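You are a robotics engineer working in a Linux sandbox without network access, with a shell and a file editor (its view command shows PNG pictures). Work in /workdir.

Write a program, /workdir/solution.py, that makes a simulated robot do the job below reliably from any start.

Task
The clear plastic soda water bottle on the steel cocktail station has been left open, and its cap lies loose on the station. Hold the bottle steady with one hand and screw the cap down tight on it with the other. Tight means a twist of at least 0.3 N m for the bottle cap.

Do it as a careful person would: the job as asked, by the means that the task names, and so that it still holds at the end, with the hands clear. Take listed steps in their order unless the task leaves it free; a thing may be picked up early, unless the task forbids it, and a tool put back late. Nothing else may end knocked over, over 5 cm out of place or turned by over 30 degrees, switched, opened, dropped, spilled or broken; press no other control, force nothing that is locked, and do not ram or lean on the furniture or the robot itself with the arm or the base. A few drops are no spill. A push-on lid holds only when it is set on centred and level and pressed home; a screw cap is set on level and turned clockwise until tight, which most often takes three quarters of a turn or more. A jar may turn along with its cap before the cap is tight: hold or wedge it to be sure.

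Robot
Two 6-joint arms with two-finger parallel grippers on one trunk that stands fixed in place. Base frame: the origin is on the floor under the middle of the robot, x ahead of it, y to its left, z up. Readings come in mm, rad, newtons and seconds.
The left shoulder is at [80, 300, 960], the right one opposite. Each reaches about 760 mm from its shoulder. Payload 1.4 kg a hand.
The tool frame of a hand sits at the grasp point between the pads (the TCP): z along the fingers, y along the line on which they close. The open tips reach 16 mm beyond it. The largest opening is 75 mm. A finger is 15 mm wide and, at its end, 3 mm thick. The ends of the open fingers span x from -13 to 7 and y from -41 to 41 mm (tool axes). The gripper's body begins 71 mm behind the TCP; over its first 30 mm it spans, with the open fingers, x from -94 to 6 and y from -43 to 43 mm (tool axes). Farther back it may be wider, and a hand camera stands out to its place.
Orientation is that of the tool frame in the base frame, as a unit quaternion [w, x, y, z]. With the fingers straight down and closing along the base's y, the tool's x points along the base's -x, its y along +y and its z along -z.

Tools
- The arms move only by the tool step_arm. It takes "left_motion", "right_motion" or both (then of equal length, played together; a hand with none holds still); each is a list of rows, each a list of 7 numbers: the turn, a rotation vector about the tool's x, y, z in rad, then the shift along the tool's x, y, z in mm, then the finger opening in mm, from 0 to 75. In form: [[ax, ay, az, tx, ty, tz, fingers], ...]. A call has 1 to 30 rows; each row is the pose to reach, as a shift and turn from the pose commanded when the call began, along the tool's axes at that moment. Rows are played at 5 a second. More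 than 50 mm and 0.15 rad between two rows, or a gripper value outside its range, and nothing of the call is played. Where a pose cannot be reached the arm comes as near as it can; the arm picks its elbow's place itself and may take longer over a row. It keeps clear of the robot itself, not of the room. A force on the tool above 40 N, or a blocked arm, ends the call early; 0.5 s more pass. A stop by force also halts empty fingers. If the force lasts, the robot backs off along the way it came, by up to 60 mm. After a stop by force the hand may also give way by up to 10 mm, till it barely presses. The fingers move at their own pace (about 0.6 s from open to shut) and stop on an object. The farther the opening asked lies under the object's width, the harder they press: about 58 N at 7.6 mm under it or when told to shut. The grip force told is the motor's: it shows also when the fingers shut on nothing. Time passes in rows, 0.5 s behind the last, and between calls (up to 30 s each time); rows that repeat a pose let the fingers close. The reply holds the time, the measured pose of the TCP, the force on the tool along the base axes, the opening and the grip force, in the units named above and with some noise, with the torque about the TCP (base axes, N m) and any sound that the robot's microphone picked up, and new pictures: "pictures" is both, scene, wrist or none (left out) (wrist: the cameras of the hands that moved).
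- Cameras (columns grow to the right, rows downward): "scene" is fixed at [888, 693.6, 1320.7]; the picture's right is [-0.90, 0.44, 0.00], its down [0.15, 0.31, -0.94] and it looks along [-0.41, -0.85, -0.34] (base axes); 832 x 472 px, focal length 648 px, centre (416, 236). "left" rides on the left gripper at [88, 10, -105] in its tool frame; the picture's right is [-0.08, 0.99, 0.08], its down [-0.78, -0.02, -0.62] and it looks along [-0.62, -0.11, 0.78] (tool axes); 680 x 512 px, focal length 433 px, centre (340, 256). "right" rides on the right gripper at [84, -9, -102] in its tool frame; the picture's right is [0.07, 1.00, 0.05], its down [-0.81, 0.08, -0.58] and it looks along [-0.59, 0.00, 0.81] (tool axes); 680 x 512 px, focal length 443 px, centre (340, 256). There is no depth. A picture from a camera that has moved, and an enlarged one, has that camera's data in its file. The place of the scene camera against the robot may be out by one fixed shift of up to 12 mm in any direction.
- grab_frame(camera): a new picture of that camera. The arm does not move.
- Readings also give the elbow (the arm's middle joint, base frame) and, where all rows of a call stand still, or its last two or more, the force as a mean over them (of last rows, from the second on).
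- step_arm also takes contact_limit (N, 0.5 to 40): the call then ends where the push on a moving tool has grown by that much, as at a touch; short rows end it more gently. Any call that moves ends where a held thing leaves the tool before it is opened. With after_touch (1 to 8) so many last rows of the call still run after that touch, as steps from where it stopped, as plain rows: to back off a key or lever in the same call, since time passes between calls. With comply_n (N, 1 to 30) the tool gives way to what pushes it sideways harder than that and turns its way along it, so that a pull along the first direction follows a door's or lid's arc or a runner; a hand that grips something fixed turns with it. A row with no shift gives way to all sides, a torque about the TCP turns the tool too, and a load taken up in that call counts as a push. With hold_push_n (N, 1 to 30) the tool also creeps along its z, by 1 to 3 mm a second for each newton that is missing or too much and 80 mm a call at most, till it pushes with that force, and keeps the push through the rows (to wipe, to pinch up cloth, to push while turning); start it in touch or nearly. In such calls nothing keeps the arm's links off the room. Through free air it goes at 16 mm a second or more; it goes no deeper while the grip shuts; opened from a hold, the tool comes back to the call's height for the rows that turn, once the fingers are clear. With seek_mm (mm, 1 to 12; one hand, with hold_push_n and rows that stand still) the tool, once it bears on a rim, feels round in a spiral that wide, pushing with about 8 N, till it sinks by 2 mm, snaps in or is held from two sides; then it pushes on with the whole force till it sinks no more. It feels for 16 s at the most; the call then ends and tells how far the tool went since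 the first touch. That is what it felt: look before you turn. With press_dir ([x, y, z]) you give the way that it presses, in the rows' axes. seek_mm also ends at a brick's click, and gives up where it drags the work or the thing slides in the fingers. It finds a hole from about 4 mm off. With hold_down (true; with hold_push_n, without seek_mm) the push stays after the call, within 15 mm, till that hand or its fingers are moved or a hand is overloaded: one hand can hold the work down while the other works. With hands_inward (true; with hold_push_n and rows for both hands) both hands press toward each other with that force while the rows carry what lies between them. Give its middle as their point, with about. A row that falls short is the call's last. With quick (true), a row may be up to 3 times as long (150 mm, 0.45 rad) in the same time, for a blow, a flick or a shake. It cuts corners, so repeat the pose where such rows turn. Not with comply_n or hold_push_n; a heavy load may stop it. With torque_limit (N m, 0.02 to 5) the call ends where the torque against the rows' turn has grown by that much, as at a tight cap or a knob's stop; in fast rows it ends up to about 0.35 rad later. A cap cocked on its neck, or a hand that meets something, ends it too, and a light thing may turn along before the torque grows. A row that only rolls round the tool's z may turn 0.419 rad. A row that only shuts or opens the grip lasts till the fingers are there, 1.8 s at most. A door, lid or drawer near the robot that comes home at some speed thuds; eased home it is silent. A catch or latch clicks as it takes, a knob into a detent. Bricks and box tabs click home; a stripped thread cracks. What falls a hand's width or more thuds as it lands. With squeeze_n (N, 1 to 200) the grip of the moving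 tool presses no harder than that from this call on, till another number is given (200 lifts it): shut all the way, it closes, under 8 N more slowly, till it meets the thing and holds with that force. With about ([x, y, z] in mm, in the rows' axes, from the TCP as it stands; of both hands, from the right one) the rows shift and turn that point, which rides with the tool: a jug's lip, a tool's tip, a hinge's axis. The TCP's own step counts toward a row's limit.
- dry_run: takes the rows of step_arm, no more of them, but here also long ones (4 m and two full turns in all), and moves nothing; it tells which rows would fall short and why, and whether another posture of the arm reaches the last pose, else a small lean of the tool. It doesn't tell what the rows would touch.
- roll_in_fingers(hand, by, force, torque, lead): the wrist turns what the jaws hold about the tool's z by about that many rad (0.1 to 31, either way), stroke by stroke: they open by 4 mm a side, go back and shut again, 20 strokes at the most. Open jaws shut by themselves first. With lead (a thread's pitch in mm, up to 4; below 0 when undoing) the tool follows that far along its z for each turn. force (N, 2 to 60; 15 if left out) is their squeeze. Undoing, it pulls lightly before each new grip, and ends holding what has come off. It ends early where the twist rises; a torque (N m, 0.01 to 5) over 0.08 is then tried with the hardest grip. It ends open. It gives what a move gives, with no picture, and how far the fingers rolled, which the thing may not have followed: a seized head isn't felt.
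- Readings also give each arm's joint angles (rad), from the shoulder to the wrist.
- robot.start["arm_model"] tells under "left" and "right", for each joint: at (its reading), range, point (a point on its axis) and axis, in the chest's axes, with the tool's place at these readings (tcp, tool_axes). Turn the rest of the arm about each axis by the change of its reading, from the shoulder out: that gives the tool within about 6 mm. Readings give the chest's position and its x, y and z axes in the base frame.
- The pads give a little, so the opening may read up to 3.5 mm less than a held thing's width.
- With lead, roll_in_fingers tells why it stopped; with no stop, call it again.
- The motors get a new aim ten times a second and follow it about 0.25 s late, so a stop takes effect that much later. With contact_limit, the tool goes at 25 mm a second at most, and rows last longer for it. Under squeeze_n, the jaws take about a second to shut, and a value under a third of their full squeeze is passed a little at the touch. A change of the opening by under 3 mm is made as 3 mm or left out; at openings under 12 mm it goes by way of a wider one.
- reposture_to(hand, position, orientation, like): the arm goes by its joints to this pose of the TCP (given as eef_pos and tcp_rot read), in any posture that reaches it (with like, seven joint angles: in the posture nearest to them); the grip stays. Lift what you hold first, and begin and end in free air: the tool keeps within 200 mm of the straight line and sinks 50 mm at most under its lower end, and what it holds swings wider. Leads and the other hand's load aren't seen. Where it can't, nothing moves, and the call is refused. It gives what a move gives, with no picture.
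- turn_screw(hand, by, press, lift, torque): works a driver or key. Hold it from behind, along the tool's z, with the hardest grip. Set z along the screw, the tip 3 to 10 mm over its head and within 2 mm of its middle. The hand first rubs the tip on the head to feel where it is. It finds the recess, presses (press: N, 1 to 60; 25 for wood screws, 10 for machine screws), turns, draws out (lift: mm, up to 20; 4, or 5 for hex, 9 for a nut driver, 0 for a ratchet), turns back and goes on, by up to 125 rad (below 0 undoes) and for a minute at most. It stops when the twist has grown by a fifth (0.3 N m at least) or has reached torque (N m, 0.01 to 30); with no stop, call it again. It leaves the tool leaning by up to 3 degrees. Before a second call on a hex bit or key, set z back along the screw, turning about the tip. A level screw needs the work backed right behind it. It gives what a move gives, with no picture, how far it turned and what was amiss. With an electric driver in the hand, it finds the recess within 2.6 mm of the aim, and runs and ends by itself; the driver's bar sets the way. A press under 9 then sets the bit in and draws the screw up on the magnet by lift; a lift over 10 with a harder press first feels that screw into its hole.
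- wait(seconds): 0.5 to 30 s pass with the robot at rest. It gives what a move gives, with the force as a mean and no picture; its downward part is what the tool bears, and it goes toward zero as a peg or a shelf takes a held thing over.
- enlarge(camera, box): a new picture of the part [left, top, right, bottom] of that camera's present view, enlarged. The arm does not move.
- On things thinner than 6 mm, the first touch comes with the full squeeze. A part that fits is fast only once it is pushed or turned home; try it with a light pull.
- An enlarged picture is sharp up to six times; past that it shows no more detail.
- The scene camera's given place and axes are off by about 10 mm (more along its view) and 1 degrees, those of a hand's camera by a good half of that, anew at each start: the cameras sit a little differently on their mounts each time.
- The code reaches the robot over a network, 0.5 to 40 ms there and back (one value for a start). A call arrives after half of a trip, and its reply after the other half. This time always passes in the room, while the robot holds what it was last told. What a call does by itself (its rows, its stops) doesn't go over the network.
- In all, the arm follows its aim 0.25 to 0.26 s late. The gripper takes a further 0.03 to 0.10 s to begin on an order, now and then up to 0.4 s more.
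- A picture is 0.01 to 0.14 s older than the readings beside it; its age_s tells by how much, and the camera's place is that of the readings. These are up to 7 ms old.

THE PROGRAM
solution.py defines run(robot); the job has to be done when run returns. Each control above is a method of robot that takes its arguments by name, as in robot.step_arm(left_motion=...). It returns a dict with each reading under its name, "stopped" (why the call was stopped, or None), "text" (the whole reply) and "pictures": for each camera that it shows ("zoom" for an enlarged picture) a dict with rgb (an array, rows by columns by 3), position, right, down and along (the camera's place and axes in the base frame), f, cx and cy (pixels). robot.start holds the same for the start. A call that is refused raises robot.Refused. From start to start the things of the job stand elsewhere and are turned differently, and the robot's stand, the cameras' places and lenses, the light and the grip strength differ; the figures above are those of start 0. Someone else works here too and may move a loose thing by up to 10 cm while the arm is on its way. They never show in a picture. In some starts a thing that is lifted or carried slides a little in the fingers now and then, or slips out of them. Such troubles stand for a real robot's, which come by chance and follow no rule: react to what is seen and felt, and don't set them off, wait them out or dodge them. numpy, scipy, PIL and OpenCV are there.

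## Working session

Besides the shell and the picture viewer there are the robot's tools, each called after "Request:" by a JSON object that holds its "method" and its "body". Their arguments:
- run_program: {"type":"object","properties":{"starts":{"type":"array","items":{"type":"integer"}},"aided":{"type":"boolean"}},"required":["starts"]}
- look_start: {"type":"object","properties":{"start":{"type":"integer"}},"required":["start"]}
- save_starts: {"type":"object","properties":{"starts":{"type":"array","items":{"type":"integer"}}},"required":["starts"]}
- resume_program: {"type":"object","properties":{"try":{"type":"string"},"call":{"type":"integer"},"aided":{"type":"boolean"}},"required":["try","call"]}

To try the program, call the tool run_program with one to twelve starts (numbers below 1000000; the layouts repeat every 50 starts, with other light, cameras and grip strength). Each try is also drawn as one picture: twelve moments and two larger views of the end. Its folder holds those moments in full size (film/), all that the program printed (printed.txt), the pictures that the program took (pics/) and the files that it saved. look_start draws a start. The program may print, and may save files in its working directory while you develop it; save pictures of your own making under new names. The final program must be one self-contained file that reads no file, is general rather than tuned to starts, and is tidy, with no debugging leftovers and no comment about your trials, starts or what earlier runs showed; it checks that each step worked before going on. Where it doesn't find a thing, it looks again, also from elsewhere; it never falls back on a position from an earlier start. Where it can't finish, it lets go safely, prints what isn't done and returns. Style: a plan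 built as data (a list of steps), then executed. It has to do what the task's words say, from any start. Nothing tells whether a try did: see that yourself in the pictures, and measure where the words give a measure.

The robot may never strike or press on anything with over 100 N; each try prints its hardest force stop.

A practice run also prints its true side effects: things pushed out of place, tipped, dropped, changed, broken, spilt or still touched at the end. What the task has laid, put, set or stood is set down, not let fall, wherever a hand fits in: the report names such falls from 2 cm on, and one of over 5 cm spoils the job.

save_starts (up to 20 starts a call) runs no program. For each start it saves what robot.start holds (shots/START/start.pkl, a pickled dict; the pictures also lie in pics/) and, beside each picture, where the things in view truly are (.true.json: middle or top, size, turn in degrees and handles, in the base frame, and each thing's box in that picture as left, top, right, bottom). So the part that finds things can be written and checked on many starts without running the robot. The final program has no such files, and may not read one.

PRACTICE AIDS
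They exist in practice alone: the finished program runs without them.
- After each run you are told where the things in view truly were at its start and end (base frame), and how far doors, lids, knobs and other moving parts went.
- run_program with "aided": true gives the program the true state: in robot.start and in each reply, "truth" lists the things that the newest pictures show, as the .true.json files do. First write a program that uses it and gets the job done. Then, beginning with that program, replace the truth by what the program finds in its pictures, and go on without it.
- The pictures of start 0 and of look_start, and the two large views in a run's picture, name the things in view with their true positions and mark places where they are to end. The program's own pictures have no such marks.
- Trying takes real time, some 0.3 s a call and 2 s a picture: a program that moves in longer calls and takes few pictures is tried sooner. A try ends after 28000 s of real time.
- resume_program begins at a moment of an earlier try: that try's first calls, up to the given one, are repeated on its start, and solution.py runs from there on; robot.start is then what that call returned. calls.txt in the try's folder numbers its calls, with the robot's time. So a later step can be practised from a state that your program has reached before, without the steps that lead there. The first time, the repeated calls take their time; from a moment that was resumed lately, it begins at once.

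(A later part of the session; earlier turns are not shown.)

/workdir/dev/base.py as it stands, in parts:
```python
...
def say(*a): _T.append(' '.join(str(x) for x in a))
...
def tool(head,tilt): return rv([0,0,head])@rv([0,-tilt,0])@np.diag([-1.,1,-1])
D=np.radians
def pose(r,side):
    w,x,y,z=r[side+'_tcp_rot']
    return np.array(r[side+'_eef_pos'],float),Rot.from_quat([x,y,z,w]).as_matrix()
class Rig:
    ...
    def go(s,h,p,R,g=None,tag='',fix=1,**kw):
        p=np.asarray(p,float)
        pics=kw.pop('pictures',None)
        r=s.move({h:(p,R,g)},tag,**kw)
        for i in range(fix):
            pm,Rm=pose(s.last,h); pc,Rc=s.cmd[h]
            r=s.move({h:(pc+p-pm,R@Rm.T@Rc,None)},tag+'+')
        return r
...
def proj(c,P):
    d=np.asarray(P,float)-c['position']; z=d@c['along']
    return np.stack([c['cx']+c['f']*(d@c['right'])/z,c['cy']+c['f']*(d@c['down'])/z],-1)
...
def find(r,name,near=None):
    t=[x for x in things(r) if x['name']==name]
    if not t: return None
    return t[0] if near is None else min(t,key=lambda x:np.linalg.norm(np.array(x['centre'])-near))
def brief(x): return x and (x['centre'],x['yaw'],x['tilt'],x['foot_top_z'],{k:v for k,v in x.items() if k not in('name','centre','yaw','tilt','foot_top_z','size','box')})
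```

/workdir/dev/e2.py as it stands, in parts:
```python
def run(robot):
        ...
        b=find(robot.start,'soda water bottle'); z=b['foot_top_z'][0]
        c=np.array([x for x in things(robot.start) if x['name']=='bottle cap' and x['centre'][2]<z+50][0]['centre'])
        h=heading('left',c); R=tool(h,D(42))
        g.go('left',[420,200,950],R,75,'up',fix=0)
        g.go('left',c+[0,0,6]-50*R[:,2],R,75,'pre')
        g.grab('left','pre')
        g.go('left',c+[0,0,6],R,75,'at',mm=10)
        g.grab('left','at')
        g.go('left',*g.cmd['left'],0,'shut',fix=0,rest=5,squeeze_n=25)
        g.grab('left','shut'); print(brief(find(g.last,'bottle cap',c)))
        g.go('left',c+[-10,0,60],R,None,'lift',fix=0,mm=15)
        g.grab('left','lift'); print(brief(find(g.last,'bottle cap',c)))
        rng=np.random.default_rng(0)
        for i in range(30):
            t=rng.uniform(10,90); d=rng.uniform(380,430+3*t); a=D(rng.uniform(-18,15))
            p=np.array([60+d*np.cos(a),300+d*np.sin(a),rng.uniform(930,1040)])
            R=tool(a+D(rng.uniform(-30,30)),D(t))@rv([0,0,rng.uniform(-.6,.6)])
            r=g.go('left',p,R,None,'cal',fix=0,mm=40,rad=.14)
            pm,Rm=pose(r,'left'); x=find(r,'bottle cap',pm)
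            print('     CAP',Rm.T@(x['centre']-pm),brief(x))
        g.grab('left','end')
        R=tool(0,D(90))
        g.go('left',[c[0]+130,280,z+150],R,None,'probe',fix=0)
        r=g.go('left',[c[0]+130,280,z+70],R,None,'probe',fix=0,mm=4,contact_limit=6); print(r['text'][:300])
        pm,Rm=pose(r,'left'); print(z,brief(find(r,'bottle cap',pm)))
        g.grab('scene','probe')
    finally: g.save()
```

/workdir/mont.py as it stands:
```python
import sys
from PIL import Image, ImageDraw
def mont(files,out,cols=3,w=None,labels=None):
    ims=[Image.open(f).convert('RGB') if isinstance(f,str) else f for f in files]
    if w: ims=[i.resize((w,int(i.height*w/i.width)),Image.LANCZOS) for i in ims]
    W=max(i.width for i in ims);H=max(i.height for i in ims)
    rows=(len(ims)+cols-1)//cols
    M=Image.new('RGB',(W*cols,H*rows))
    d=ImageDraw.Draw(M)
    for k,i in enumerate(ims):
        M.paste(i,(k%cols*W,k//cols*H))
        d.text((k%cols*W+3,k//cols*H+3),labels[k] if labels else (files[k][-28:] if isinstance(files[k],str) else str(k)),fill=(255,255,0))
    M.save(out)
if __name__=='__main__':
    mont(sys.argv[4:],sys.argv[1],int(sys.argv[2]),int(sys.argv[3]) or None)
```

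View /tmp/m1.png

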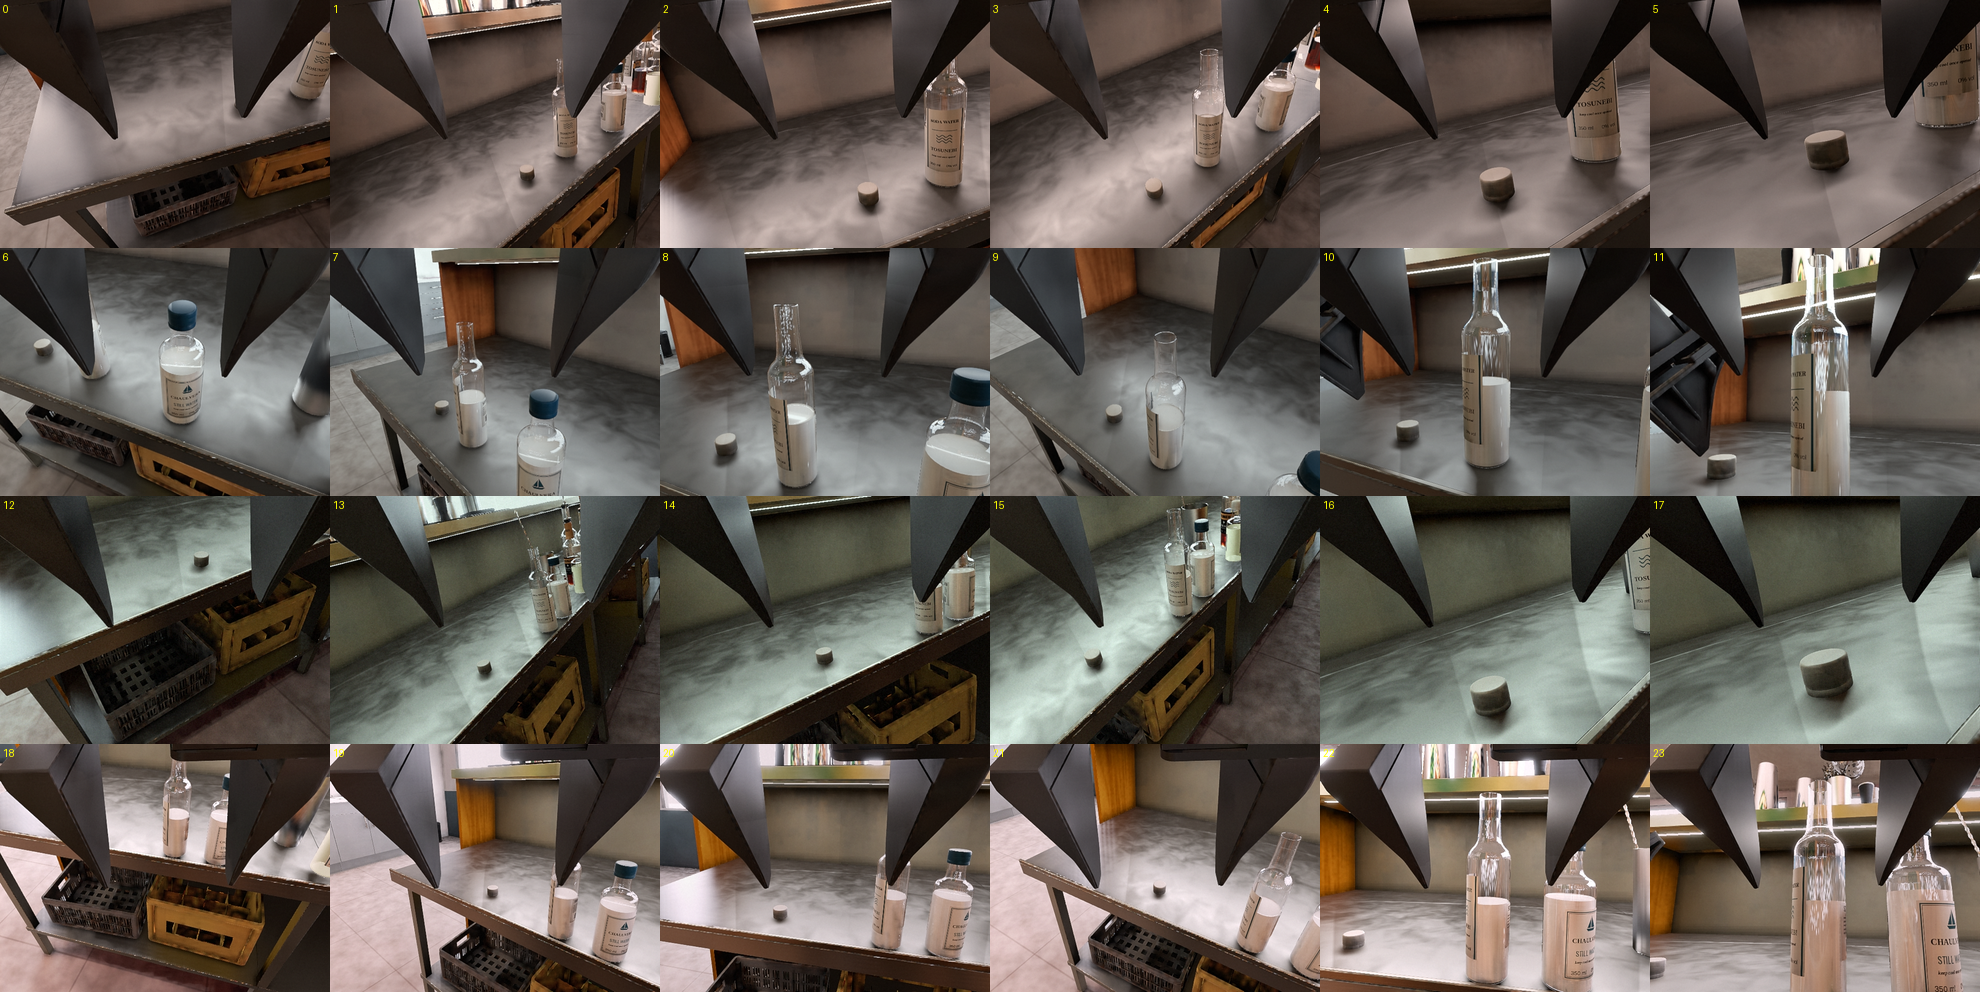

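```bash
cd /workdir; python3 -c "import cv2,scipy,numpy;print(cv2.__version__,scipy.__version__,numpy.__version__,hasattr(cv2,'createLineSegmentDetector'))"; cat > an5.py <<'E'
import sys; sys.path.insert(0,'dev')
from base import *
from mont import *
A=[]
for s in range(40):
    st=pickle.load(open(f'shots/{s}/start.pkl','rb'))
    for h in('left','right'):
        p,R=pose(st,h); c=st['pictures'][h]
        A.append(np.r_[R.T@(c['position']-p),100*R.T@c['along'],c['f']])
A=np.array(A); print(A.mean(0),A.std(0),A.min(0),A.max(0),sep='\n')
ims=[]
for s,h in((23,'right'),(17,'left')):
    L=pickle.load(open(f'runs/007_start{s}/log.pkl','rb'))
    G=[]
    for t,r in L[:7]:
        g=np.log(cv2.GaussianBlur(r['pictures'][h]['rgb'].mean(2).astype(np.float32),(0,0),1)+10)
        G.append(np.hypot(cv2.Sobel(g,-1,1,0),cv2.Sobel(g,-1,0,1)))
    m=np.clip(np.sqrt(np.median(G,0))*200,0,255).astype(np.uint8); im=np.dstack([m]*3)
    r=L[0][1]; p,R=pose(r,h); c=r['pictures'][h]
    for sg in(-1,1):
        for P,col in(([7,37.5,16],(255,0,0)),([-13,37.5,16],(0,255,0)),([0,37.5,0],(255,255,0)),([6,37.5,-50],(0,255,255))):
            cv2.circle(im,tuple(int(x) for x in proj(c,p+R@(np.array(P)*[1,sg,1]))),2,col,-1)
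    for x in range(0,680,50): im[::10,x]=(0,0,255)
    for y in range(0,512,50): im[y,::10]=(0,0,255)
    ims.append(Image.fromarray(im))
mont(ims,'/tmp/m1.png',2,952)
E
python3 an5.py
```

```text
4.12.0 1.16.1 2.3.5 True
[  81.5    0.  -101.8  -60.2   -0.5   79.4  459.4]
[ 3.5  9.4  2.3  4.   6.7  3.1 30.2]
[  71.2  -14.7 -105.7  -67.6  -12.9   73.5  413.5]
[ 89.3  15.3 -92.9 -53.5  12.9  84.1 522.3]
```

View /tmp/m1.png

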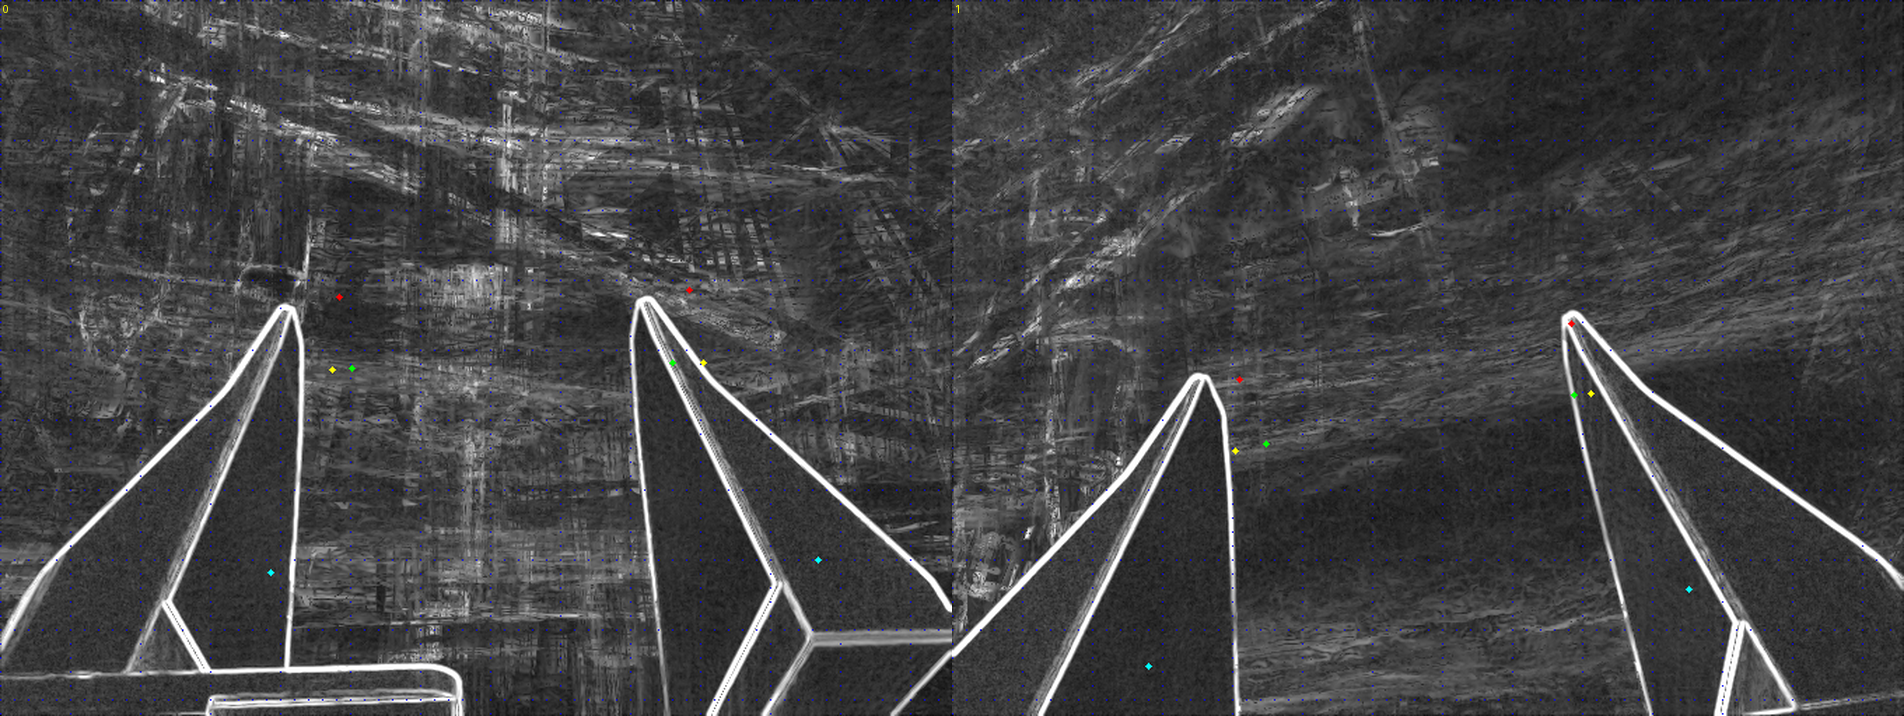

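```bash
cd /workdir; cat > an6.py <<'E'
import sys,glob; sys.path.insert(0,'dev')
from base import *
from mont import *
from scipy.optimize import least_squares, minimize
from scipy.ndimage import map_coordinates
np.set_printoptions(precision=2)
def toolcam(r,h):
    p,R=pose(r,h); c=r['pictures'][h]
    return dict(position=R.T@(c['position']-p),right=R.T@c['right'],down=R.T@c['down'],along=R.T@c['along'],f=c['f'],cx=c['cx'],cy=c['cy'])
def grad(r,h):
    g=np.log(cv2.GaussianBlur(r['pictures'][h]['rgb'].mean(2).astype(np.float32),(0,0),1)+30)
    return np.hypot(cv2.Sobel(g,-1,1,0),cv2.Sobel(g,-1,0,1))
data=[]
for f in sorted(glob.glob('runs/007_*/log.pkl')):
    L=pickle.load(open(f,'rb'))
    for h in('left','right'):
        data.append((f,h,toolcam(L[0][1],h),np.sqrt(np.median([grad(r,h) for t,r in L[:7]],0)),np.sqrt(grad(L[7][1],h)),L[7][1][h+'_opening']))
c=[d for d in data if 'start23' in d[0] and d[1]=='right'][0][2]
uv=np.array([[(286,306),(646,298)],[(301,350),(632,342)],[(222,395),(714,383)],[(44,572),(930,578)],[(165,600),(778,583)]])/1.4
def res(x):
    t=x[:3];V=np.r_[[[5,39,16]],x[3:].reshape(-1,3)]
    return np.r_[(proj(c,V*[1,-1,1]-t)-uv[:,0]).ravel(),(proj(c,V-t)-uv[:,1]).ravel()]
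o=least_squares(res,np.r_[0,0,0,np.tile([0,40,0.],4)]); print(o.x[:3],o.x[3:].reshape(-1,3),o.fun.std())
V=np.r_[[[5,39,16]],o.x[3:].reshape(-1,3)]
d=c['right']*(289/1.4-340)/c['f']+c['down']*(640/1.4-256)/c['f']+c['along']; p=c['position']+o.x[:3]; far=p+d*(-37.5-p[1])/d[1]; print(far)
M=np.array([far,[V[1][0],37.5,V[1][2]],[5,37.5,16],[5,40.3,16],V[2],V[3]]); M[0,1]=37.5
def pts(M,op=75):
    P=np.concatenate([np.linspace(a,b,n,endpoint=False)+(b-a)/2/n for a,b,n in zip(M[:-1],M[1:],(30,8,4,16,24))])+[0,(op-75)/2,0]
    return np.r_[P,P*[1,-1,1]]
def score(c,G,P,t):
    u=proj(c,P-np.asarray(t)[...,None,:])-.5
    return map_coordinates(G,[u[...,1],u[...,0]],order=1,cval=float(G.mean())).mean(-1)
T=[]
g=np.stack(np.meshgrid(*[np.arange(-14,14.1,1.)]*3),-1).reshape(-1,3)
for f,h,c,G,_,_ in data: T.append(g[score(c,cv2.GaussianBlur(G,(0,0),2),pts(M),g).argmax()])
def refine(fn,x,steps):
    x=np.array(x,float)
    for st in steps: x=minimize(lambda x:-fn(x),x,method='Nelder-Mead',options=dict(initial_simplex=np.r_[[x],x+st*np.eye(len(x))],xatol=.02,fatol=1e-5)).x
    return x
for it in range(4):
    T=np.array([refine(lambda t:score(d[2],d[3],pts(M),t),t,[1]) for d,t in zip(data,T)])
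    for i,ks in ((0,[0]),(1,[0,2]),(2,[0,2]),(3,[1,2]),(4,[0,1,2]),(5,[0,1])):
        def fn(x):
            m=M.copy(); m[i,ks]=x; P=pts(m); return sum(score(d[2],d[3],P,t) for d,t in zip(data,T))-1e-3*((x-M[i,ks])**2).sum()
        M[i,ks]=refine(fn,M[i,ks],[.7])
print(M,T.mean(0),T.std(0),np.abs(T).max(0)); print(np.array([score(d[2],d[3],pts(M),t) for d,t in zip(data,T)]))
print(np.array([refine(lambda x:score(d[2],d[4],pts(M,x[0]),t),[d[5]],[1])[0]-d[5] for d,t in zip(data,T) if d[1]=='left']))
E
python3 an6.py
```

```text
[ 0.12 10.39 -0.46] [[   8.01   31.57   -3.37]
 [ -38.13   69.42   36.12]
 [ 109.93  -19.36 -117.9 ]
 [ -86.38   88.5     2.5 ]] 2.9318059729454484
[-43.72 -37.5  -33.52]
[[ -44.19   37.5   -33.52]
 [   8.88   37.5     9.9 ]
 [   8.82   37.5     9.98]
 [   5.     40.2    16.49]
 [ -38.07   69.43   36.07]
 [ 109.92  -19.37 -117.9 ]] [ 2.2   1.66 -3.51] [4.54 4.38 7.93] [ 9.57 10.46 15.2 ]
[0.6  0.79 0.68 0.75 0.6  0.64 0.57 0.67 0.68 0.59 0.52 0.81 0.64 0.71 0.71 0.65 0.75 0.68 0.68 0.7  0.65 0.76 0.74 0.55]
[ 0.81  1.03  0.54 -1.1   3.58  0.53 -1.3   0.72 -1.83  0.22  1.88 -1.56]
```

```bash
cd /workdir; python3 - <<'E'
s=open('an6.py').read()
a=s.index("V=np.r_[[[5,39,16]],o.x"); b=s.index("def pts(")
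s=s[:a]+'''def back(u,k,val):
    d=c['right']*(u[0]/1.4-340)/c['f']+c['down']*(u[1]/1.4-256)/c['f']+c['along']; p=c['position']+o.x[:3]; return (p+d*(val-p[k])/d[k])*[1,-1,1]
M=np.array([back((289,640),1,-37.5),back((301,350),1,-37.5),[5,37.5,16],[5,40.3,16],back((222,395),0,6),back((44,572),0,6)]); print(M)
'''+s[b:]
s=s.replace("return sum(score(d[2],d[3],P,t) for d,t in zip(data,T))","return sum(score(d[2],d[3],P,t)+score(d[2],d[4],pts(m,d[5]),t) for d,t in zip(data,T))")
s=s.replace("for it in range(4):","for it in range(6):\n    if it:\n        dd=refine(lambda x:sum(score(d[2],d[4],pts(M,d[5]),t)*0+score(d[2],d[4],pts(M,d[5]+x[0]),t) for d,t in zip(data,T) if d[1]=='left'),[0],[1]); print('opening bias',dd)")
open('an6.py','w').write(s)
E
python3 an6.py | tail -22
```

```text
 [ -38.13   69.42   36.12]
 [ 109.93  -19.36 -117.9 ]
 [ -86.38   88.5     2.5 ]] 2.9318059729454484
[[-43.72  37.5  -33.52]
 [ -6.29  37.5   14.65]
 [  5.    37.5   16.  ]
 [  5.    40.3   16.  ]
 [  6.    44.11 -13.77]
 [  6.    58.37 -49.42]]
opening bias [0.22]
opening bias [0.18]
opening bias [0.22]
opening bias [0.21]
opening bias [0.2]
[[-40.67  37.5  -33.52]
 [ -8.1   37.5   13.51]
 [  4.45  37.5   13.56]
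 [  5.    40.16  13.53]
 [  5.17  44.71 -13.24]
 [  5.39  59.59 -49.42]] [-0.85  1.53 -0.77] [3.63 3.97 6.24] [ 9.61 10.15 19.82]
[1.11 1.18 1.28 1.17 1.23 1.2  0.96 1.12 1.11 1.04 0.99 1.27 1.2  1.18 1.18 1.25 1.15 1.1  1.32 1.36 1.26 1.24 1.23 1.07]
[0.34 0.12 0.13 0.33 0.33 0.27 0.06 0.45 0.08 0.13 0.32 0.12]
```

```bash
cd /workdir; cat >> an6.py <<'E'
print(T.T.round(1), np.median(T,0))
k=np.argsort(-np.abs(T[:,2]))[:3]; ims=[]
for i in k:
    d=data[i]; im=np.dstack([np.clip(d[3]*200,0,255).astype(np.uint8)]*3)
    for u in proj(d[2],pts(M)-T[i]): cv2.circle(im,tuple(int(x) for x in u),1,(255,0,0),-1)
    ims.append(Image.fromarray(im[150:]))
mont(ims,'/tmp/m1.png',3,600)
E
python3 an6.py | tail -4
```

```text
[0.34 0.12 0.13 0.33 0.33 0.27 0.06 0.45 0.08 0.13 0.32 0.12]
[[ -0.5  -7.5  -2.2  -7.9  -9.6  -2.3   3.8   2.8  -2.6  -0.8  -2.2   0.6   6.5  -1.8   1.5   2.4   0.1  -2.4  -1.4   3.    0.7   0.1  -2.2   1.4]
 [  5.5  -0.2  -1.7   2.6   3.   -0.8  -3.6   4.6  -0.3  -2.5   5.6  10.2  -5.2   5.6   5.8   1.6  -0.4   1.1   8.1  -3.9   1.4  -1.1  -3.    4.4]
 [  1.3   3.3  -1.3   3.7   5.1  -6.8   5.2  -8.7   5.    4.2   6.7  -2.8 -19.8  -0.8  -5.5  -2.1   9.6  -2.3  -4.   -2.7  -9.6   2.8  -0.7   1.8]] [-0.64  1.21 -0.74]
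```

View /tmp/m1.png

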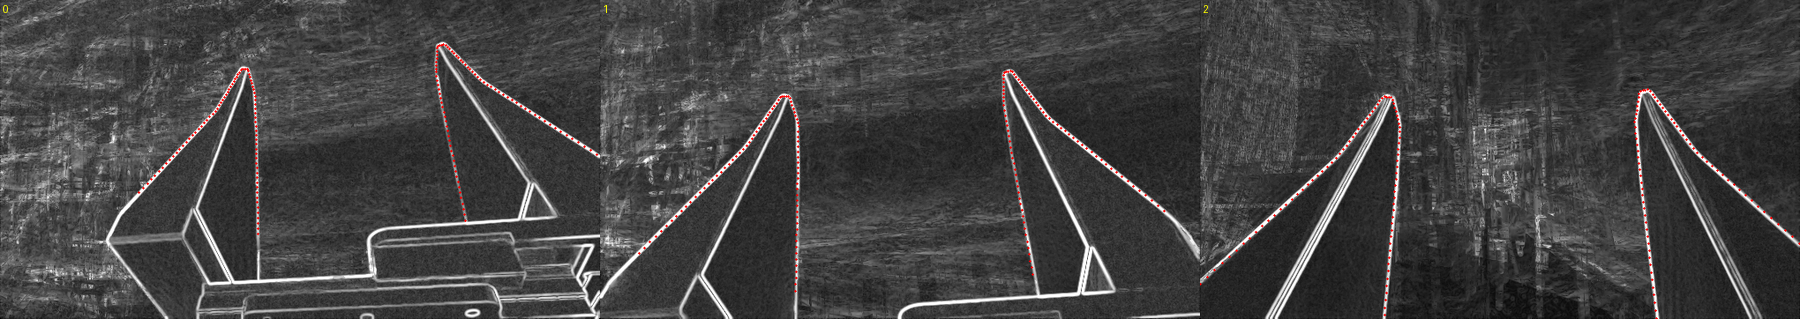

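```bash
cd /workdir; mkdir -p src; cat > src/a_geometry.py <<'E'
from dataclasses import dataclass

import cv2
import numpy as np
from scipy.ndimage import map_coordinates, maximum_filter
from scipy.optimize import least_squares, minimize
from scipy.spatial.transform import Rotation

UP = np.array([0.0, 0.0, 1.0])
OPEN = 75.0

# Outline of one open finger as its hand camera sees it (tool frame).
FINGER = np.array([[-39.7, 37.5, -32.0], [-7.1, 37.5, 15.0], [5.5, 37.5, 15.0],
                   [6.0, 40.2, 15.0], [6.2, 44.7, -11.7], [6.4, 59.6, -48.0]])


# ---------------------------------------------------------------- geometry

def turn(vector):
    return Rotation.from_rotvec(np.asarray(vector, float)).as_matrix()


def turn_vector(matrix):
    return Rotation.from_matrix(matrix).as_rotvec()


def yaw(degrees):
    return turn(np.radians(degrees) * UP)


def attitude(heading, tilt):
    """Tool axes with the fingers closing level; tilt 0 points down, tilt 90 ahead."""
    return yaw(heading) @ turn([0, -np.radians(tilt), 0]) @ np.diag([-1.0, 1.0, -1.0])


def ahead(heading):
    return yaw(heading)[:, 0]


def bearing(vector):
    return np.degrees(np.arctan2(vector[1], vector[0]))


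def unit(vectors):
    return vectors / (np.linalg.norm(vectors, axis=-1, keepdims=True) + 1e-9)


def flat_distance(a, b):
    return np.linalg.norm((np.asarray(a) - b)[..., :2], axis=-1)


def grid(*axes):
    return np.stack(np.meshgrid(*axes, indexing="ij"), -1).astype(float)


def span(half, step):
    return np.arange(-half, half + step / 2, step)


def climb(score, start, step):
    """The nearest maximum of score, and its value."""
    start = np.asarray(start, float)
    simplex = np.vstack([start, start + step * np.eye(len(start))])
    best = minimize(lambda x: -score(x), start, method="Nelder-Mead",
                    options={"initial_simplex": simplex, "xatol": 0.03, "fatol": 1e-4})
    return best.x, -best.fun
E
cat > src/b_camera.py <<'E'


# ---------------------------------------------------------------- cameras

class View:
    """A picture with the place of its camera and the pixels that the own hand hides."""

    def __init__(self, picture, position, axes):
        self.rgb = picture["rgb"]
        self.focal = picture["f"]
        self.centre = np.array([picture["cx"], picture["cy"]]) - 0.5
        self.position, self.axes = position, axes
        self.free = np.ones(self.rgb.shape[:2], np.float32)
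        self.tone = np.log(self.rgb.astype(np.float32) + 25)
        self.cache = {}

    def project(self, points):
        local = (points - self.position) @ self.axes
        return self.centre + self.focal * local[..., :2] / np.maximum(local[..., 2:], 1.0)

    def rays(self, pixels):
        xy = (pixels - self.centre) / self.focal
        return unit(np.concatenate([xy, np.ones_like(xy[..., :1])], -1) @ self.axes.T)

    def slopes(self, blur):
        smooth = cv2.GaussianBlur(self.tone, (0, 0), blur)
        return cv2.Sobel(smooth, -1, 1, 0) * blur / 8, cv2.Sobel(smooth, -1, 0, 1) * blur / 8

    def edges(self, blur, spread=0.0):
        """Edge directions as cosine and sine of twice their angle, evened out in contrast."""
        if (blur, spread) not in self.cache:
            du, dv = self.slopes(blur)
            uu, vv, uv = (du * du).mean(2), (dv * dv).mean(2), (du * dv).mean(2)
            power = uu + vv
            level = cv2.dilate(power, np.ones((int(4 * blur) | 1,) * 2)) + 0.02 ** 2
            weight = self.free / np.sqrt(level * (power + 0.01 ** 2))
            fields = [(uu - vv) * weight, 2 * uv * weight]
            if spread:
                gain = np.hypot(1, spread / blur)
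                fields = [gain * cv2.GaussianBlur(f, (0, 0), spread) for f in fields]
            self.cache[blur, spread] = fields
        return self.cache[blur, spread]

    def lines(self):
        """Rays to both ends of the straight edges in the picture."""
        grey = cv2.normalize(self.tone.mean(2), None, 0, 255, cv2.NORM_MINMAX).astype(np.uint8)
        found = cv2.createLineSegmentDetector(scale=0.6, quant=1.2).detect(grey)[0]
        ends = np.zeros((0, 2, 2)) if found is None else found.reshape(-1, 2, 2).astype(float)
        ends = ends[np.linalg.norm(ends[:, 0] - ends[:, 1], axis=1) > 25]
        return self.rays(ends[sample(self.free, ends.mean(1)) > 0.5])


def sample(image, pixels):
    return map_coordinates(image, [pixels[..., 1], pixels[..., 0]], order=1)


def picture_axes(picture):
    return Rotation.from_matrix(np.column_stack(
        [picture["right"], picture["down"], picture["along"]])).as_matrix()


def finger_outline():
    """Points along the edges of both open fingers (tool frame)."""
    parts = zip(FINGER[:-1], FINGER[1:], (30, 8, 4, 16, 24))
    side = np.vstack([a + (b - a) * (np.arange(n)[:, None] + 0.5) / n for a, b, n in parts])
    return np.vstack([side, side * [1, -1, 1]])


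def hand_mask(view, opening):
    """1 where a view in the tool frame looks past the fingers and the gripper's body."""
    mask = np.ones(view.rgb.shape[:2], np.uint8)
    finger = np.vstack([[-66, 37.5, -70], FINGER, [6, 61, -62], [-60, 61, -70]])
    finger = finger + [0, (opening - OPEN) / 2, 0]
    body = np.array([[-8, -60, -69], [-8, 60, -69], [20, 60, -100], [20, -60, -100]])
    for corners in (finger, finger * [1, -1, 1], body):
        polygon = [np.round(view.project(corners)).astype(np.int32)]
        cv2.fillPoly(mask, polygon, 0)
        cv2.polylines(mask, polygon, True, 0, int(view.focal / 65))
    return mask.astype(np.float32)


def camera_shift(views):
    """How far a hand camera sits from its stated place, told by its open fingers."""
    strength = np.sqrt(np.median([np.hypot(*v.slopes(1.0)).mean(2) for v in views], 0))
    outline = finger_outline()

    def fit(shift, image):
        return sample(image, views[0].project(outline - shift[..., None, :])).mean(-1)

    strength -= strength.mean()
    shifts = grid(span(16, 1), span(16, 1), span(28, 2)).reshape(-1, 3) @ views[0].axes.T
    coarse = shifts[fit(shifts, cv2.GaussianBlur(strength, (0, 0), 2)).argmax()]
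    return climb(lambda shift: fit(shift, strength), coarse, 1.0)[0]


def tool_skew(views, attitudes):
    """The turn from the read tool axes to the true ones, and the heading of the room.

    Both are chosen so that the straight edges seen run upright, along or across the room.
    """
    lines = [view.lines() for view in views]
    read = np.repeat(attitudes, [len(found) for found in lines], axis=0)
    lines = np.concatenate(lines)
    planes = np.cross(lines[:, 0], lines[:, 1])
    lengths = np.minimum(np.linalg.norm(planes, axis=1), 0.4)
    planes, middles = unit(planes), unit(lines.sum(1))

    def misfit(x):
        to_room = yaw(x[3]).T @ read @ turn(np.radians(x[:3]))
        across = np.einsum("nij,nj->ni", to_room, planes)
        along = np.einsum("nij,nj->ni", to_room, middles)
        return np.degrees(np.abs(across) / np.sqrt(1.001 - along ** 2)).min(1)

    def fit(x, slack):
        return lengths @ (1 / (1 + (misfit(x) / slack) ** 2)) / lengths.sum()

    tries = []
    for heading in (-30, 0, 30):
        x = [0, 0, 0, heading]
        for slack in (6.0, 2.5, 1.0):
            x, score = climb(lambda x: fit(x, slack), x, slack)
        tries.append((score, x))
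    x = max(tries, key=lambda t: t[0])[1]
    return turn(np.radians(x[:3])), x[3]
E
cat > lib.py <<'E'
import glob,pickle,sys,time
for _f in sorted(glob.glob('/workdir/src/*.py')): exec(compile(open(_f).read(),_f,'exec'))
from mont import mont,Image
np.set_printoptions(precision=1,suppress=True,linewidth=200)
def rpose(r,side):
    w,x,y,z=r[side+'_tcp_rot']
    return np.array(r[side+'_eef_pos'],float),Rotation.from_quat([x,y,z,w]).as_matrix()
def truth(r):
    t=r['truth']; o={}
    for x in t:
        if x['name']=='soda water bottle': o['bottle']=np.r_[x['centre'][:2],x['foot_top_z'][0]]
        if x['name']=='still water bottle': o['still']=np.r_[x['centre'][:2],x['foot_top_z'][0]]
        if x['name']=='bottle cap' and x['centre'][2]<850: o['cap']=np.r_[x['centre'][:2],x['foot_top_z'][0]]
    return o
E
cat > an7.py <<'E'
from lib import *
out={}
for f in sorted(glob.glob('runs/007_*/log.pkl')):
    L=pickle.load(open(f,'rb'))
    for h in('left','right'):
        t0=time.time()
        V=[];Rs=[];Ps=[]
        for t,r in L[:7]:
            p,R=rpose(r,h); c=r['pictures'][h]
            V.append(View(c,R.T@(c['position']-p),R.T@picture_axes(c))); Rs.append(R);Ps.append(p)
        sh=camera_shift(V[:5])
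        for v in V: v.position=v.position+sh; v.free=hand_mask(v,75)
        E,a=tool_skew(V[:5],Rs[:5]); t1=time.time()-t0
        E2,a2=tool_skew(V[2:],Rs[2:])
        # per picture change of the vertical
        per=[]
        for v,R in zip(V,Rs):
            Ei,ai=tool_skew([v],[R@E]); up=(R@E)@Ei.T@(R@E).T@UP; per.append(np.degrees(up[:2]))
        print(f[9:-8],h[0],'E',np.degrees(turn_vector(E)),'%.1f'%a,'E2-E',np.degrees(turn_vector(E.T@E2)),'t%.1f'%t1,np.array(per).T.round(1).tolist())
        out[f,h]=(sh,E,a)
pickle.dump(out,open('/tmp/cal.pkl','wb'))
E
python3 an7.py | sed 's/, / /g'
```

```text
start0 l E [-0.5 -2.5 -0.8] 4.4 E2-E [0.  0.2 0.6] t0.8 [[0.0 0.1 0.7 -0.2 0.7 0.5 2.3] [-0.1 0.3 2.0 -0.1 0.4 0.6 0.9]]
start0 r E [-3.1  2.4  0.9] 6.4 E2-E [0.7 0.5 1.6] t0.5 [[-0.2 0.2 0.1 -0.6 -0.2 -0.6 -1.4] [-0.6 0.2 2.2 -0.4 -0.1 0.4 0.9]]
start11 l E [-0.2 -1.3 -1.5] 1.4 E2-E [-1.5  0.  -2.4] t0.7 [[0.2 0.2 0.0 0.4 0.4 10.5 6.7] [0.0 0.1 0.2 -0.5 0.6 -0.5 -0.2]]
start11 r E [-1.7 -2.9 -2.5] 6.8 E2-E [0.8 0.6 4.2] t0.6 [[-0.2 -0.1 0.2 13.7 -0.8 4.1 -1.2] [-0.1 0.2 -0.1 3.7 0.4 4.0 3.2]]
start17 l E [-0.9  0.8  1.5] -6.6 E2-E [ 0.4 -0.2  0.7] t0.8 [[0.1 -0.1 -0.2 0.1 -0.2 0.6 0.3] [-0.0 0.0 -0.2 0.4 0.6 -0.1 -0.2]]
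start17 r E [-1.9 -0.8 -1.4] -5.2 E2-E [0.3 0.  0.5] t0.5 [[0.1 -0.1 0.5 -1.1 -0.4 -0.5 3.6] [-0.1 0.0 0.5 -0.3 -0.5 0.0 1.5]]
start2 l E [-0.1  1.   1.3] 84.5 E2-E [ 0.6 -0.4  0.7] t0.7 [[-0.0 -0.2 -0.2 -0.2 0.0 0.8 4.2] [-0.0 0.1 -0.3 0.5 0.2 -1.0 -0.3]]
start2 r E [ 1.2 -0.4 -1.1] -4.9 E2-E [0.4 0.2 0.7] t0.5 [[-0.2 0.2 -0.6 0.2 -0.1 0.3 -0.6] [0.3 -0.1 0.0 -0.0 -0.3 0.1 0.4]]
start21 l E [ 0.1  0.9 -1.6] -7.6 E2-E [-0.3  0.  -0.3] t0.8 [[0.8 0.0 -0.1 -0.1 0.2 1.6 -0.4] [0.1 -0.0 -0.8 0.2 0.5 -1.6 0.7]]
start21 r E [-2.6  2.9 -1.8] -3.7 E2-E [1.  0.  2.4] t0.5 [[0.2 1.5 0.1 -0.2 0.4 -0.6 -1.0] [-0.1 2.3 3.6 -0.2 0.6 1.0 1.4]]
start23 l E [ 2.7 -4.6  8.4] -0.1 E2-E [ 0.2 -0.5  0.2] t0.8 [[-0.6 -0.2 2.5 -1.9 -0.3 -0.8 5.5] [-0.2 0.4 2.3 -0.6 0.8 0.0 0.1]]
start23 r E [ 1.5  0.  -1.6] 1.4 E2-E [0.7 0.1 1.2] t0.5 [[0.1 -0.2 -1.7 0.5 -0.1 0.2 0.0] [0.0 -0.0 0.1 -0.1 -0.5 0.5 0.9]]
start30 l E [ 1.1 -0.2  2. ] 84.4 E2-E [ 0.   0.3 -0. ] t0.8 [[-0.1 -0.2 0.1 -0.6 -0.2 -0.5 -1.1] [-0.0 -0.1 -1.0 0.2 0.6 0.1 0.9]]
start30 r E [ 0.3  4.  -2.2] -0.7 E2-E [1.1 0.2 3.8] t0.5 [[-0.0 -0.2 -2.7 0.1 -0.4 -0.8 -0.8] [-0.6 0.2 3.3 -0.1 0.1 1.8 2.6]]
start34 l E [-0.8  1.5 -0.2] 85.4 E2-E [ 1.3 -1.3  2.2] t0.8 [[0.3 -0.5 -0.7 0.4 -0.7 6.9 6.7] [0.1 -0.2 -0.9 0.3 0.6 -6.8 -3.3]]
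start34 r E [ 0.9  4.1 -7.8] 0.3 E2-E [ 0.5 -0.2  1.6] t0.6 [[-0.2 -0.5 -3.9 0.6 -0.6 -0.0 31.4] [-0.8 0.3 3.5 0.0 -0.3 0.9 0.4]]
start37 l E [ 1.7 -3.1  7.2] 42.3 E2-E [-1.9 -0.1 -5.2] t0.8 [[24.4 7.1 0.0 -1.0 0.0 -1.5 -1.2] [-6.5 -6.3 0.3 -2.4 -0.1 -2.0 -2.3]]
start37 r E [-0.1 -1.5  2.2] 47.4 E2-E [0.3 0.  0.5] t0.6 [[0.5 0.5 0.7 -0.2 0.2 0.0 -0.1] [0.1 0.2 -0.4 0.4 0.0 0.3 0.2]]
start56 l E [-0.3  2.   3.3] 85.4 E2-E [-0.1  0.4  0.2] t0.5 [[0.2 -0.2 -0.9 0.3 -0.3 1.1 0.5] [0.0 -0.1 -1.5 0.5 0.6 -1.1 -0.6]]
start56 r E [-2.1 -0.8 -1.2] -2.4 E2-E [0.1 0.4 0.5] t0.8 [[-0.2 0.1 0.8 -1.2 -0.4 -0.9 -1.0] [0.1 0.1 0.6 -0.1 -0.1 0.0 0.1]]
start66 l E [-0.1 -6.9 -3.2] 6.1 E2-E [-0.4 -0.   1.3] t0.5 [[-0.8 -0.2 1.4 -0.8 0.1 -0.4 0.7] [-0.6 0.8 5.3 -0.2 1.4 1.4 0.3]]
start66 r E [ 0.3  2.  -4. ] 5.5 E2-E [0.4 0.4 1. ] t0.8 [[0.2 -0.2 -1.8 0.4 -0.1 -0.1 -0.5] [-0.1 0.2 1.2 -0.2 -0.1 0.3 0.7]]
start89 l E [ 0.9 -5.2 -2. ] 4.0 E2-E [-1.3 -0.6 -0.2] t0.6 [[-0.3 -0.3 1.7 -1.0 0.5 1.0 0.5] [-0.3 0.4 3.7 -0.3 0.9 0.9 0.7]]
start89 r E [ 0.4 -2.6 -3.9] 2.7 E2-E [ 0.   0.1 -0.2] t0.8 [[0.0 0.1 -0.0 -0.1 -0.0 0.0 -0.8] [0.4 -0.3 -1.9 0.3 -0.3 -0.3 -0.6]]
```

```bash
cd /workdir; python3 - <<'E'
s=open('dev/e2.py').read()
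s=s.replace('print(','say(').replace('D(42)','D(48)').replace('squeeze_n=25','squeeze_n=45').replace('range(30)','range(40)')
s=s.replace("t=rng.uniform(10,90); d=rng.uniform(380,430+3*t)","t=rng.uniform(0,90); d=rng.uniform(330+t,440+3.3*t)")
s=s.replace("p=np.array([60+d*np.cos(a),300+d*np.sin(a),rng.uniform(930,1040)])","p=np.array([60+d*np.cos(a),300+d*np.sin(a),rng.uniform(860+.8*t,1040)])")
a=s.index("        R=tool(0,D(90))"); b=s.index("    finally")
s=s[:a]+'''        for T in (90,65):
            R=tool(0,D(T)); z0=z+(135 if T==90 else 85)
            g.go('left',[770,290,z0+20],R,None,'probe',fix=0)
            for k in range(12):
                r=g.go('left',[770,290,z0-6*k],R,None,'probe',fix=0)
                pm,Rm=pose(r,'left'); say(z,brief(find(r,'bottle cap',pm)))
            g.go('left',[770,290,z+150],R,None,'probe',fix=0)
'''+s[b:]
open('dev/e2.py','w').write(s)
E
cat dev/base.py dev/e2.py > solution.py
```

```text
(no output)
```

Request:
{"method": "run_program", "body": {"starts": [66,23,17], "aided": true}}

```text
start 66: the program ran to its end; ended at 133 s after 80 calls; force stops 0; side effects: none; picture: runs/008_start66/film.png
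truly, at the start (base frame, mm): soda water bottle middle [634.0, -109.0, 899.0], turned -161.0 degrees; still water bottle middle [597.0, -210.0, 873.0], turned -99.0 degrees; bottle cap middle [597.0, -210.0, 958.0], turned -99.0 degrees; lime juice bottle middle [606.0, -454.0, 868.0], turned -72.0 degrees; bottle cap middle [606.0, -454.0, 948.0], turned -72.0 degrees; bottle cap middle [598.0, 120.0, 792.0], turned 70.0 degrees; rinse tin middle [707.0, -419.0, 869.0], turned 68.0 degrees; sugar syrup bottle middle [626.0, -560.0, 902.0], turned -68.0 degrees; bottle cap middle [626.0, -560.0, 1015.0], turned -68.0 degrees; whisky bottle middle [690.0, -555.0, 911.0], turned 114.0 degrees
truly, at the end (base frame, mm): soda water bottle middle [634.0, -109.0, 899.0], turned -161.0 degrees; still water bottle middle [597.0, -210.0, 873.0], turned -99.0 degrees; bottle cap middle [597.0, -210.0, 958.0], turned -99.0 degrees; lime juice bottle middle [606.0, -454.0, 868.0], turned -72.0 degrees; bottle cap middle [606.0, -454.0, 948.0], turned -72.0 degrees; bottle cap middle [598.0, 120.0, 792.0], turned 70.0 degrees; rinse tin middle [707.0, -419.0, 869.0], turned 68.0 degrees; sugar syrup bottle middle [626.0, -560.0, 902.0], turned -68.0 degrees; bottle cap middle [626.0, -560.0, 1015.0], turned -68.0 degrees; whisky bottle middle [690.0, -555.0, 911.0], turned 114.0 degrees

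start 23: the program ran to its end; ended at 135 s after 80 calls; force stops 0; side effects: soda station/cap is still touched; picture: runs/008_start23/film.png
truly, at the start (base frame, mm): soda water bottle middle [633.0, -206.0, 907.0], turned -164.0 degrees; still water bottle middle [634.0, -307.0, 881.0], turned -48.0 degrees; bottle cap middle [634.0, -307.0, 966.0], turned -48.0 degrees; lime juice bottle middle [659.0, -537.0, 876.0], turned -79.0 degrees; bottle cap middle [678.0, 32.0, 800.0], turned 59.0 degrees
truly, at the end (base frame, mm): soda water bottle middle [633.0, -206.0, 907.0], turned -164.0 degrees; bottle cap middle [795.0, 233.0, 943.0], turned 79.0 degrees; still water bottle middle [634.0, -307.0, 881.0], turned -48.0 degrees; bottle cap middle [634.0, -307.0, 966.0], turned -48.0 degrees; lime juice bottle middle [659.0, -537.0, 876.0], turned -79.0 degrees; spill mat middle [1077.0, 86.0, 1164.0], turned 91.0 degrees

start 17: the program ran to its end; ended at 133 s after 80 calls; force stops 0; side effects: soda station/cap is still touched; picture: runs/008_start17/film.png
truly, at the start (base frame, mm): soda water bottle middle [495.0, -70.0, 902.0], turned -138.0 degrees; still water bottle middle [445.0, -253.0, 876.0], turned -61.0 degrees; bottle cap middle [445.0, -253.0, 961.0], turned -61.0 degrees; lime juice bottle middle [395.0, -496.0, 872.0], turned -91.0 degrees; bottle cap middle [395.0, -496.0, 951.0], turned -91.0 degrees; bar spoon middle [522.0, -422.0, 960.0], turned 168.0 degrees; rinse tin middle [519.0, -455.0, 872.0], turned 77.0 degrees; bottle cap middle [519.0, 63.0, 795.0], turned 136.0 degrees; sugar syrup bottle middle [379.0, -593.0, 905.0], turned -153.0 degrees; whisky bottle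 middle [455.0, -603.0, 914.0], turned 85.0 degrees; white rum bottle middle [506.0, -673.0, 942.0], turned 127.0 degrees
truly, at the end (base frame, mm): soda water bottle middle [495.0, -70.0, 902.0], turned -138.0 degrees; bottle cap middle [794.0, 234.0, 937.0], turned 146.0 degrees; still water bottle middle [445.0, -253.0, 876.0], turned -61.0 degrees; bottle cap middle [445.0, -253.0, 961.0], turned -61.0 degrees; lime juice bottle middle [395.0, -496.0, 872.0], turned -91.0 degrees; bottle cap middle [395.0, -496.0, 951.0], turned -91.0 degrees; bar spoon middle [522.0, -422.0, 960.0], turned 168.0 degrees; rinse tin middle [519.0, -455.0, 872.0], turned 77.0 degrees; sugar syrup bottle middle [379.0, -593.0, 905.0], turned -153.0 degrees; whisky bottle middle [455.0, -603.0, 914.0], turned 85.0 degrees; white rum bottle middle [506.0, -673.0, 942.0], turned 127.0 degrees
```

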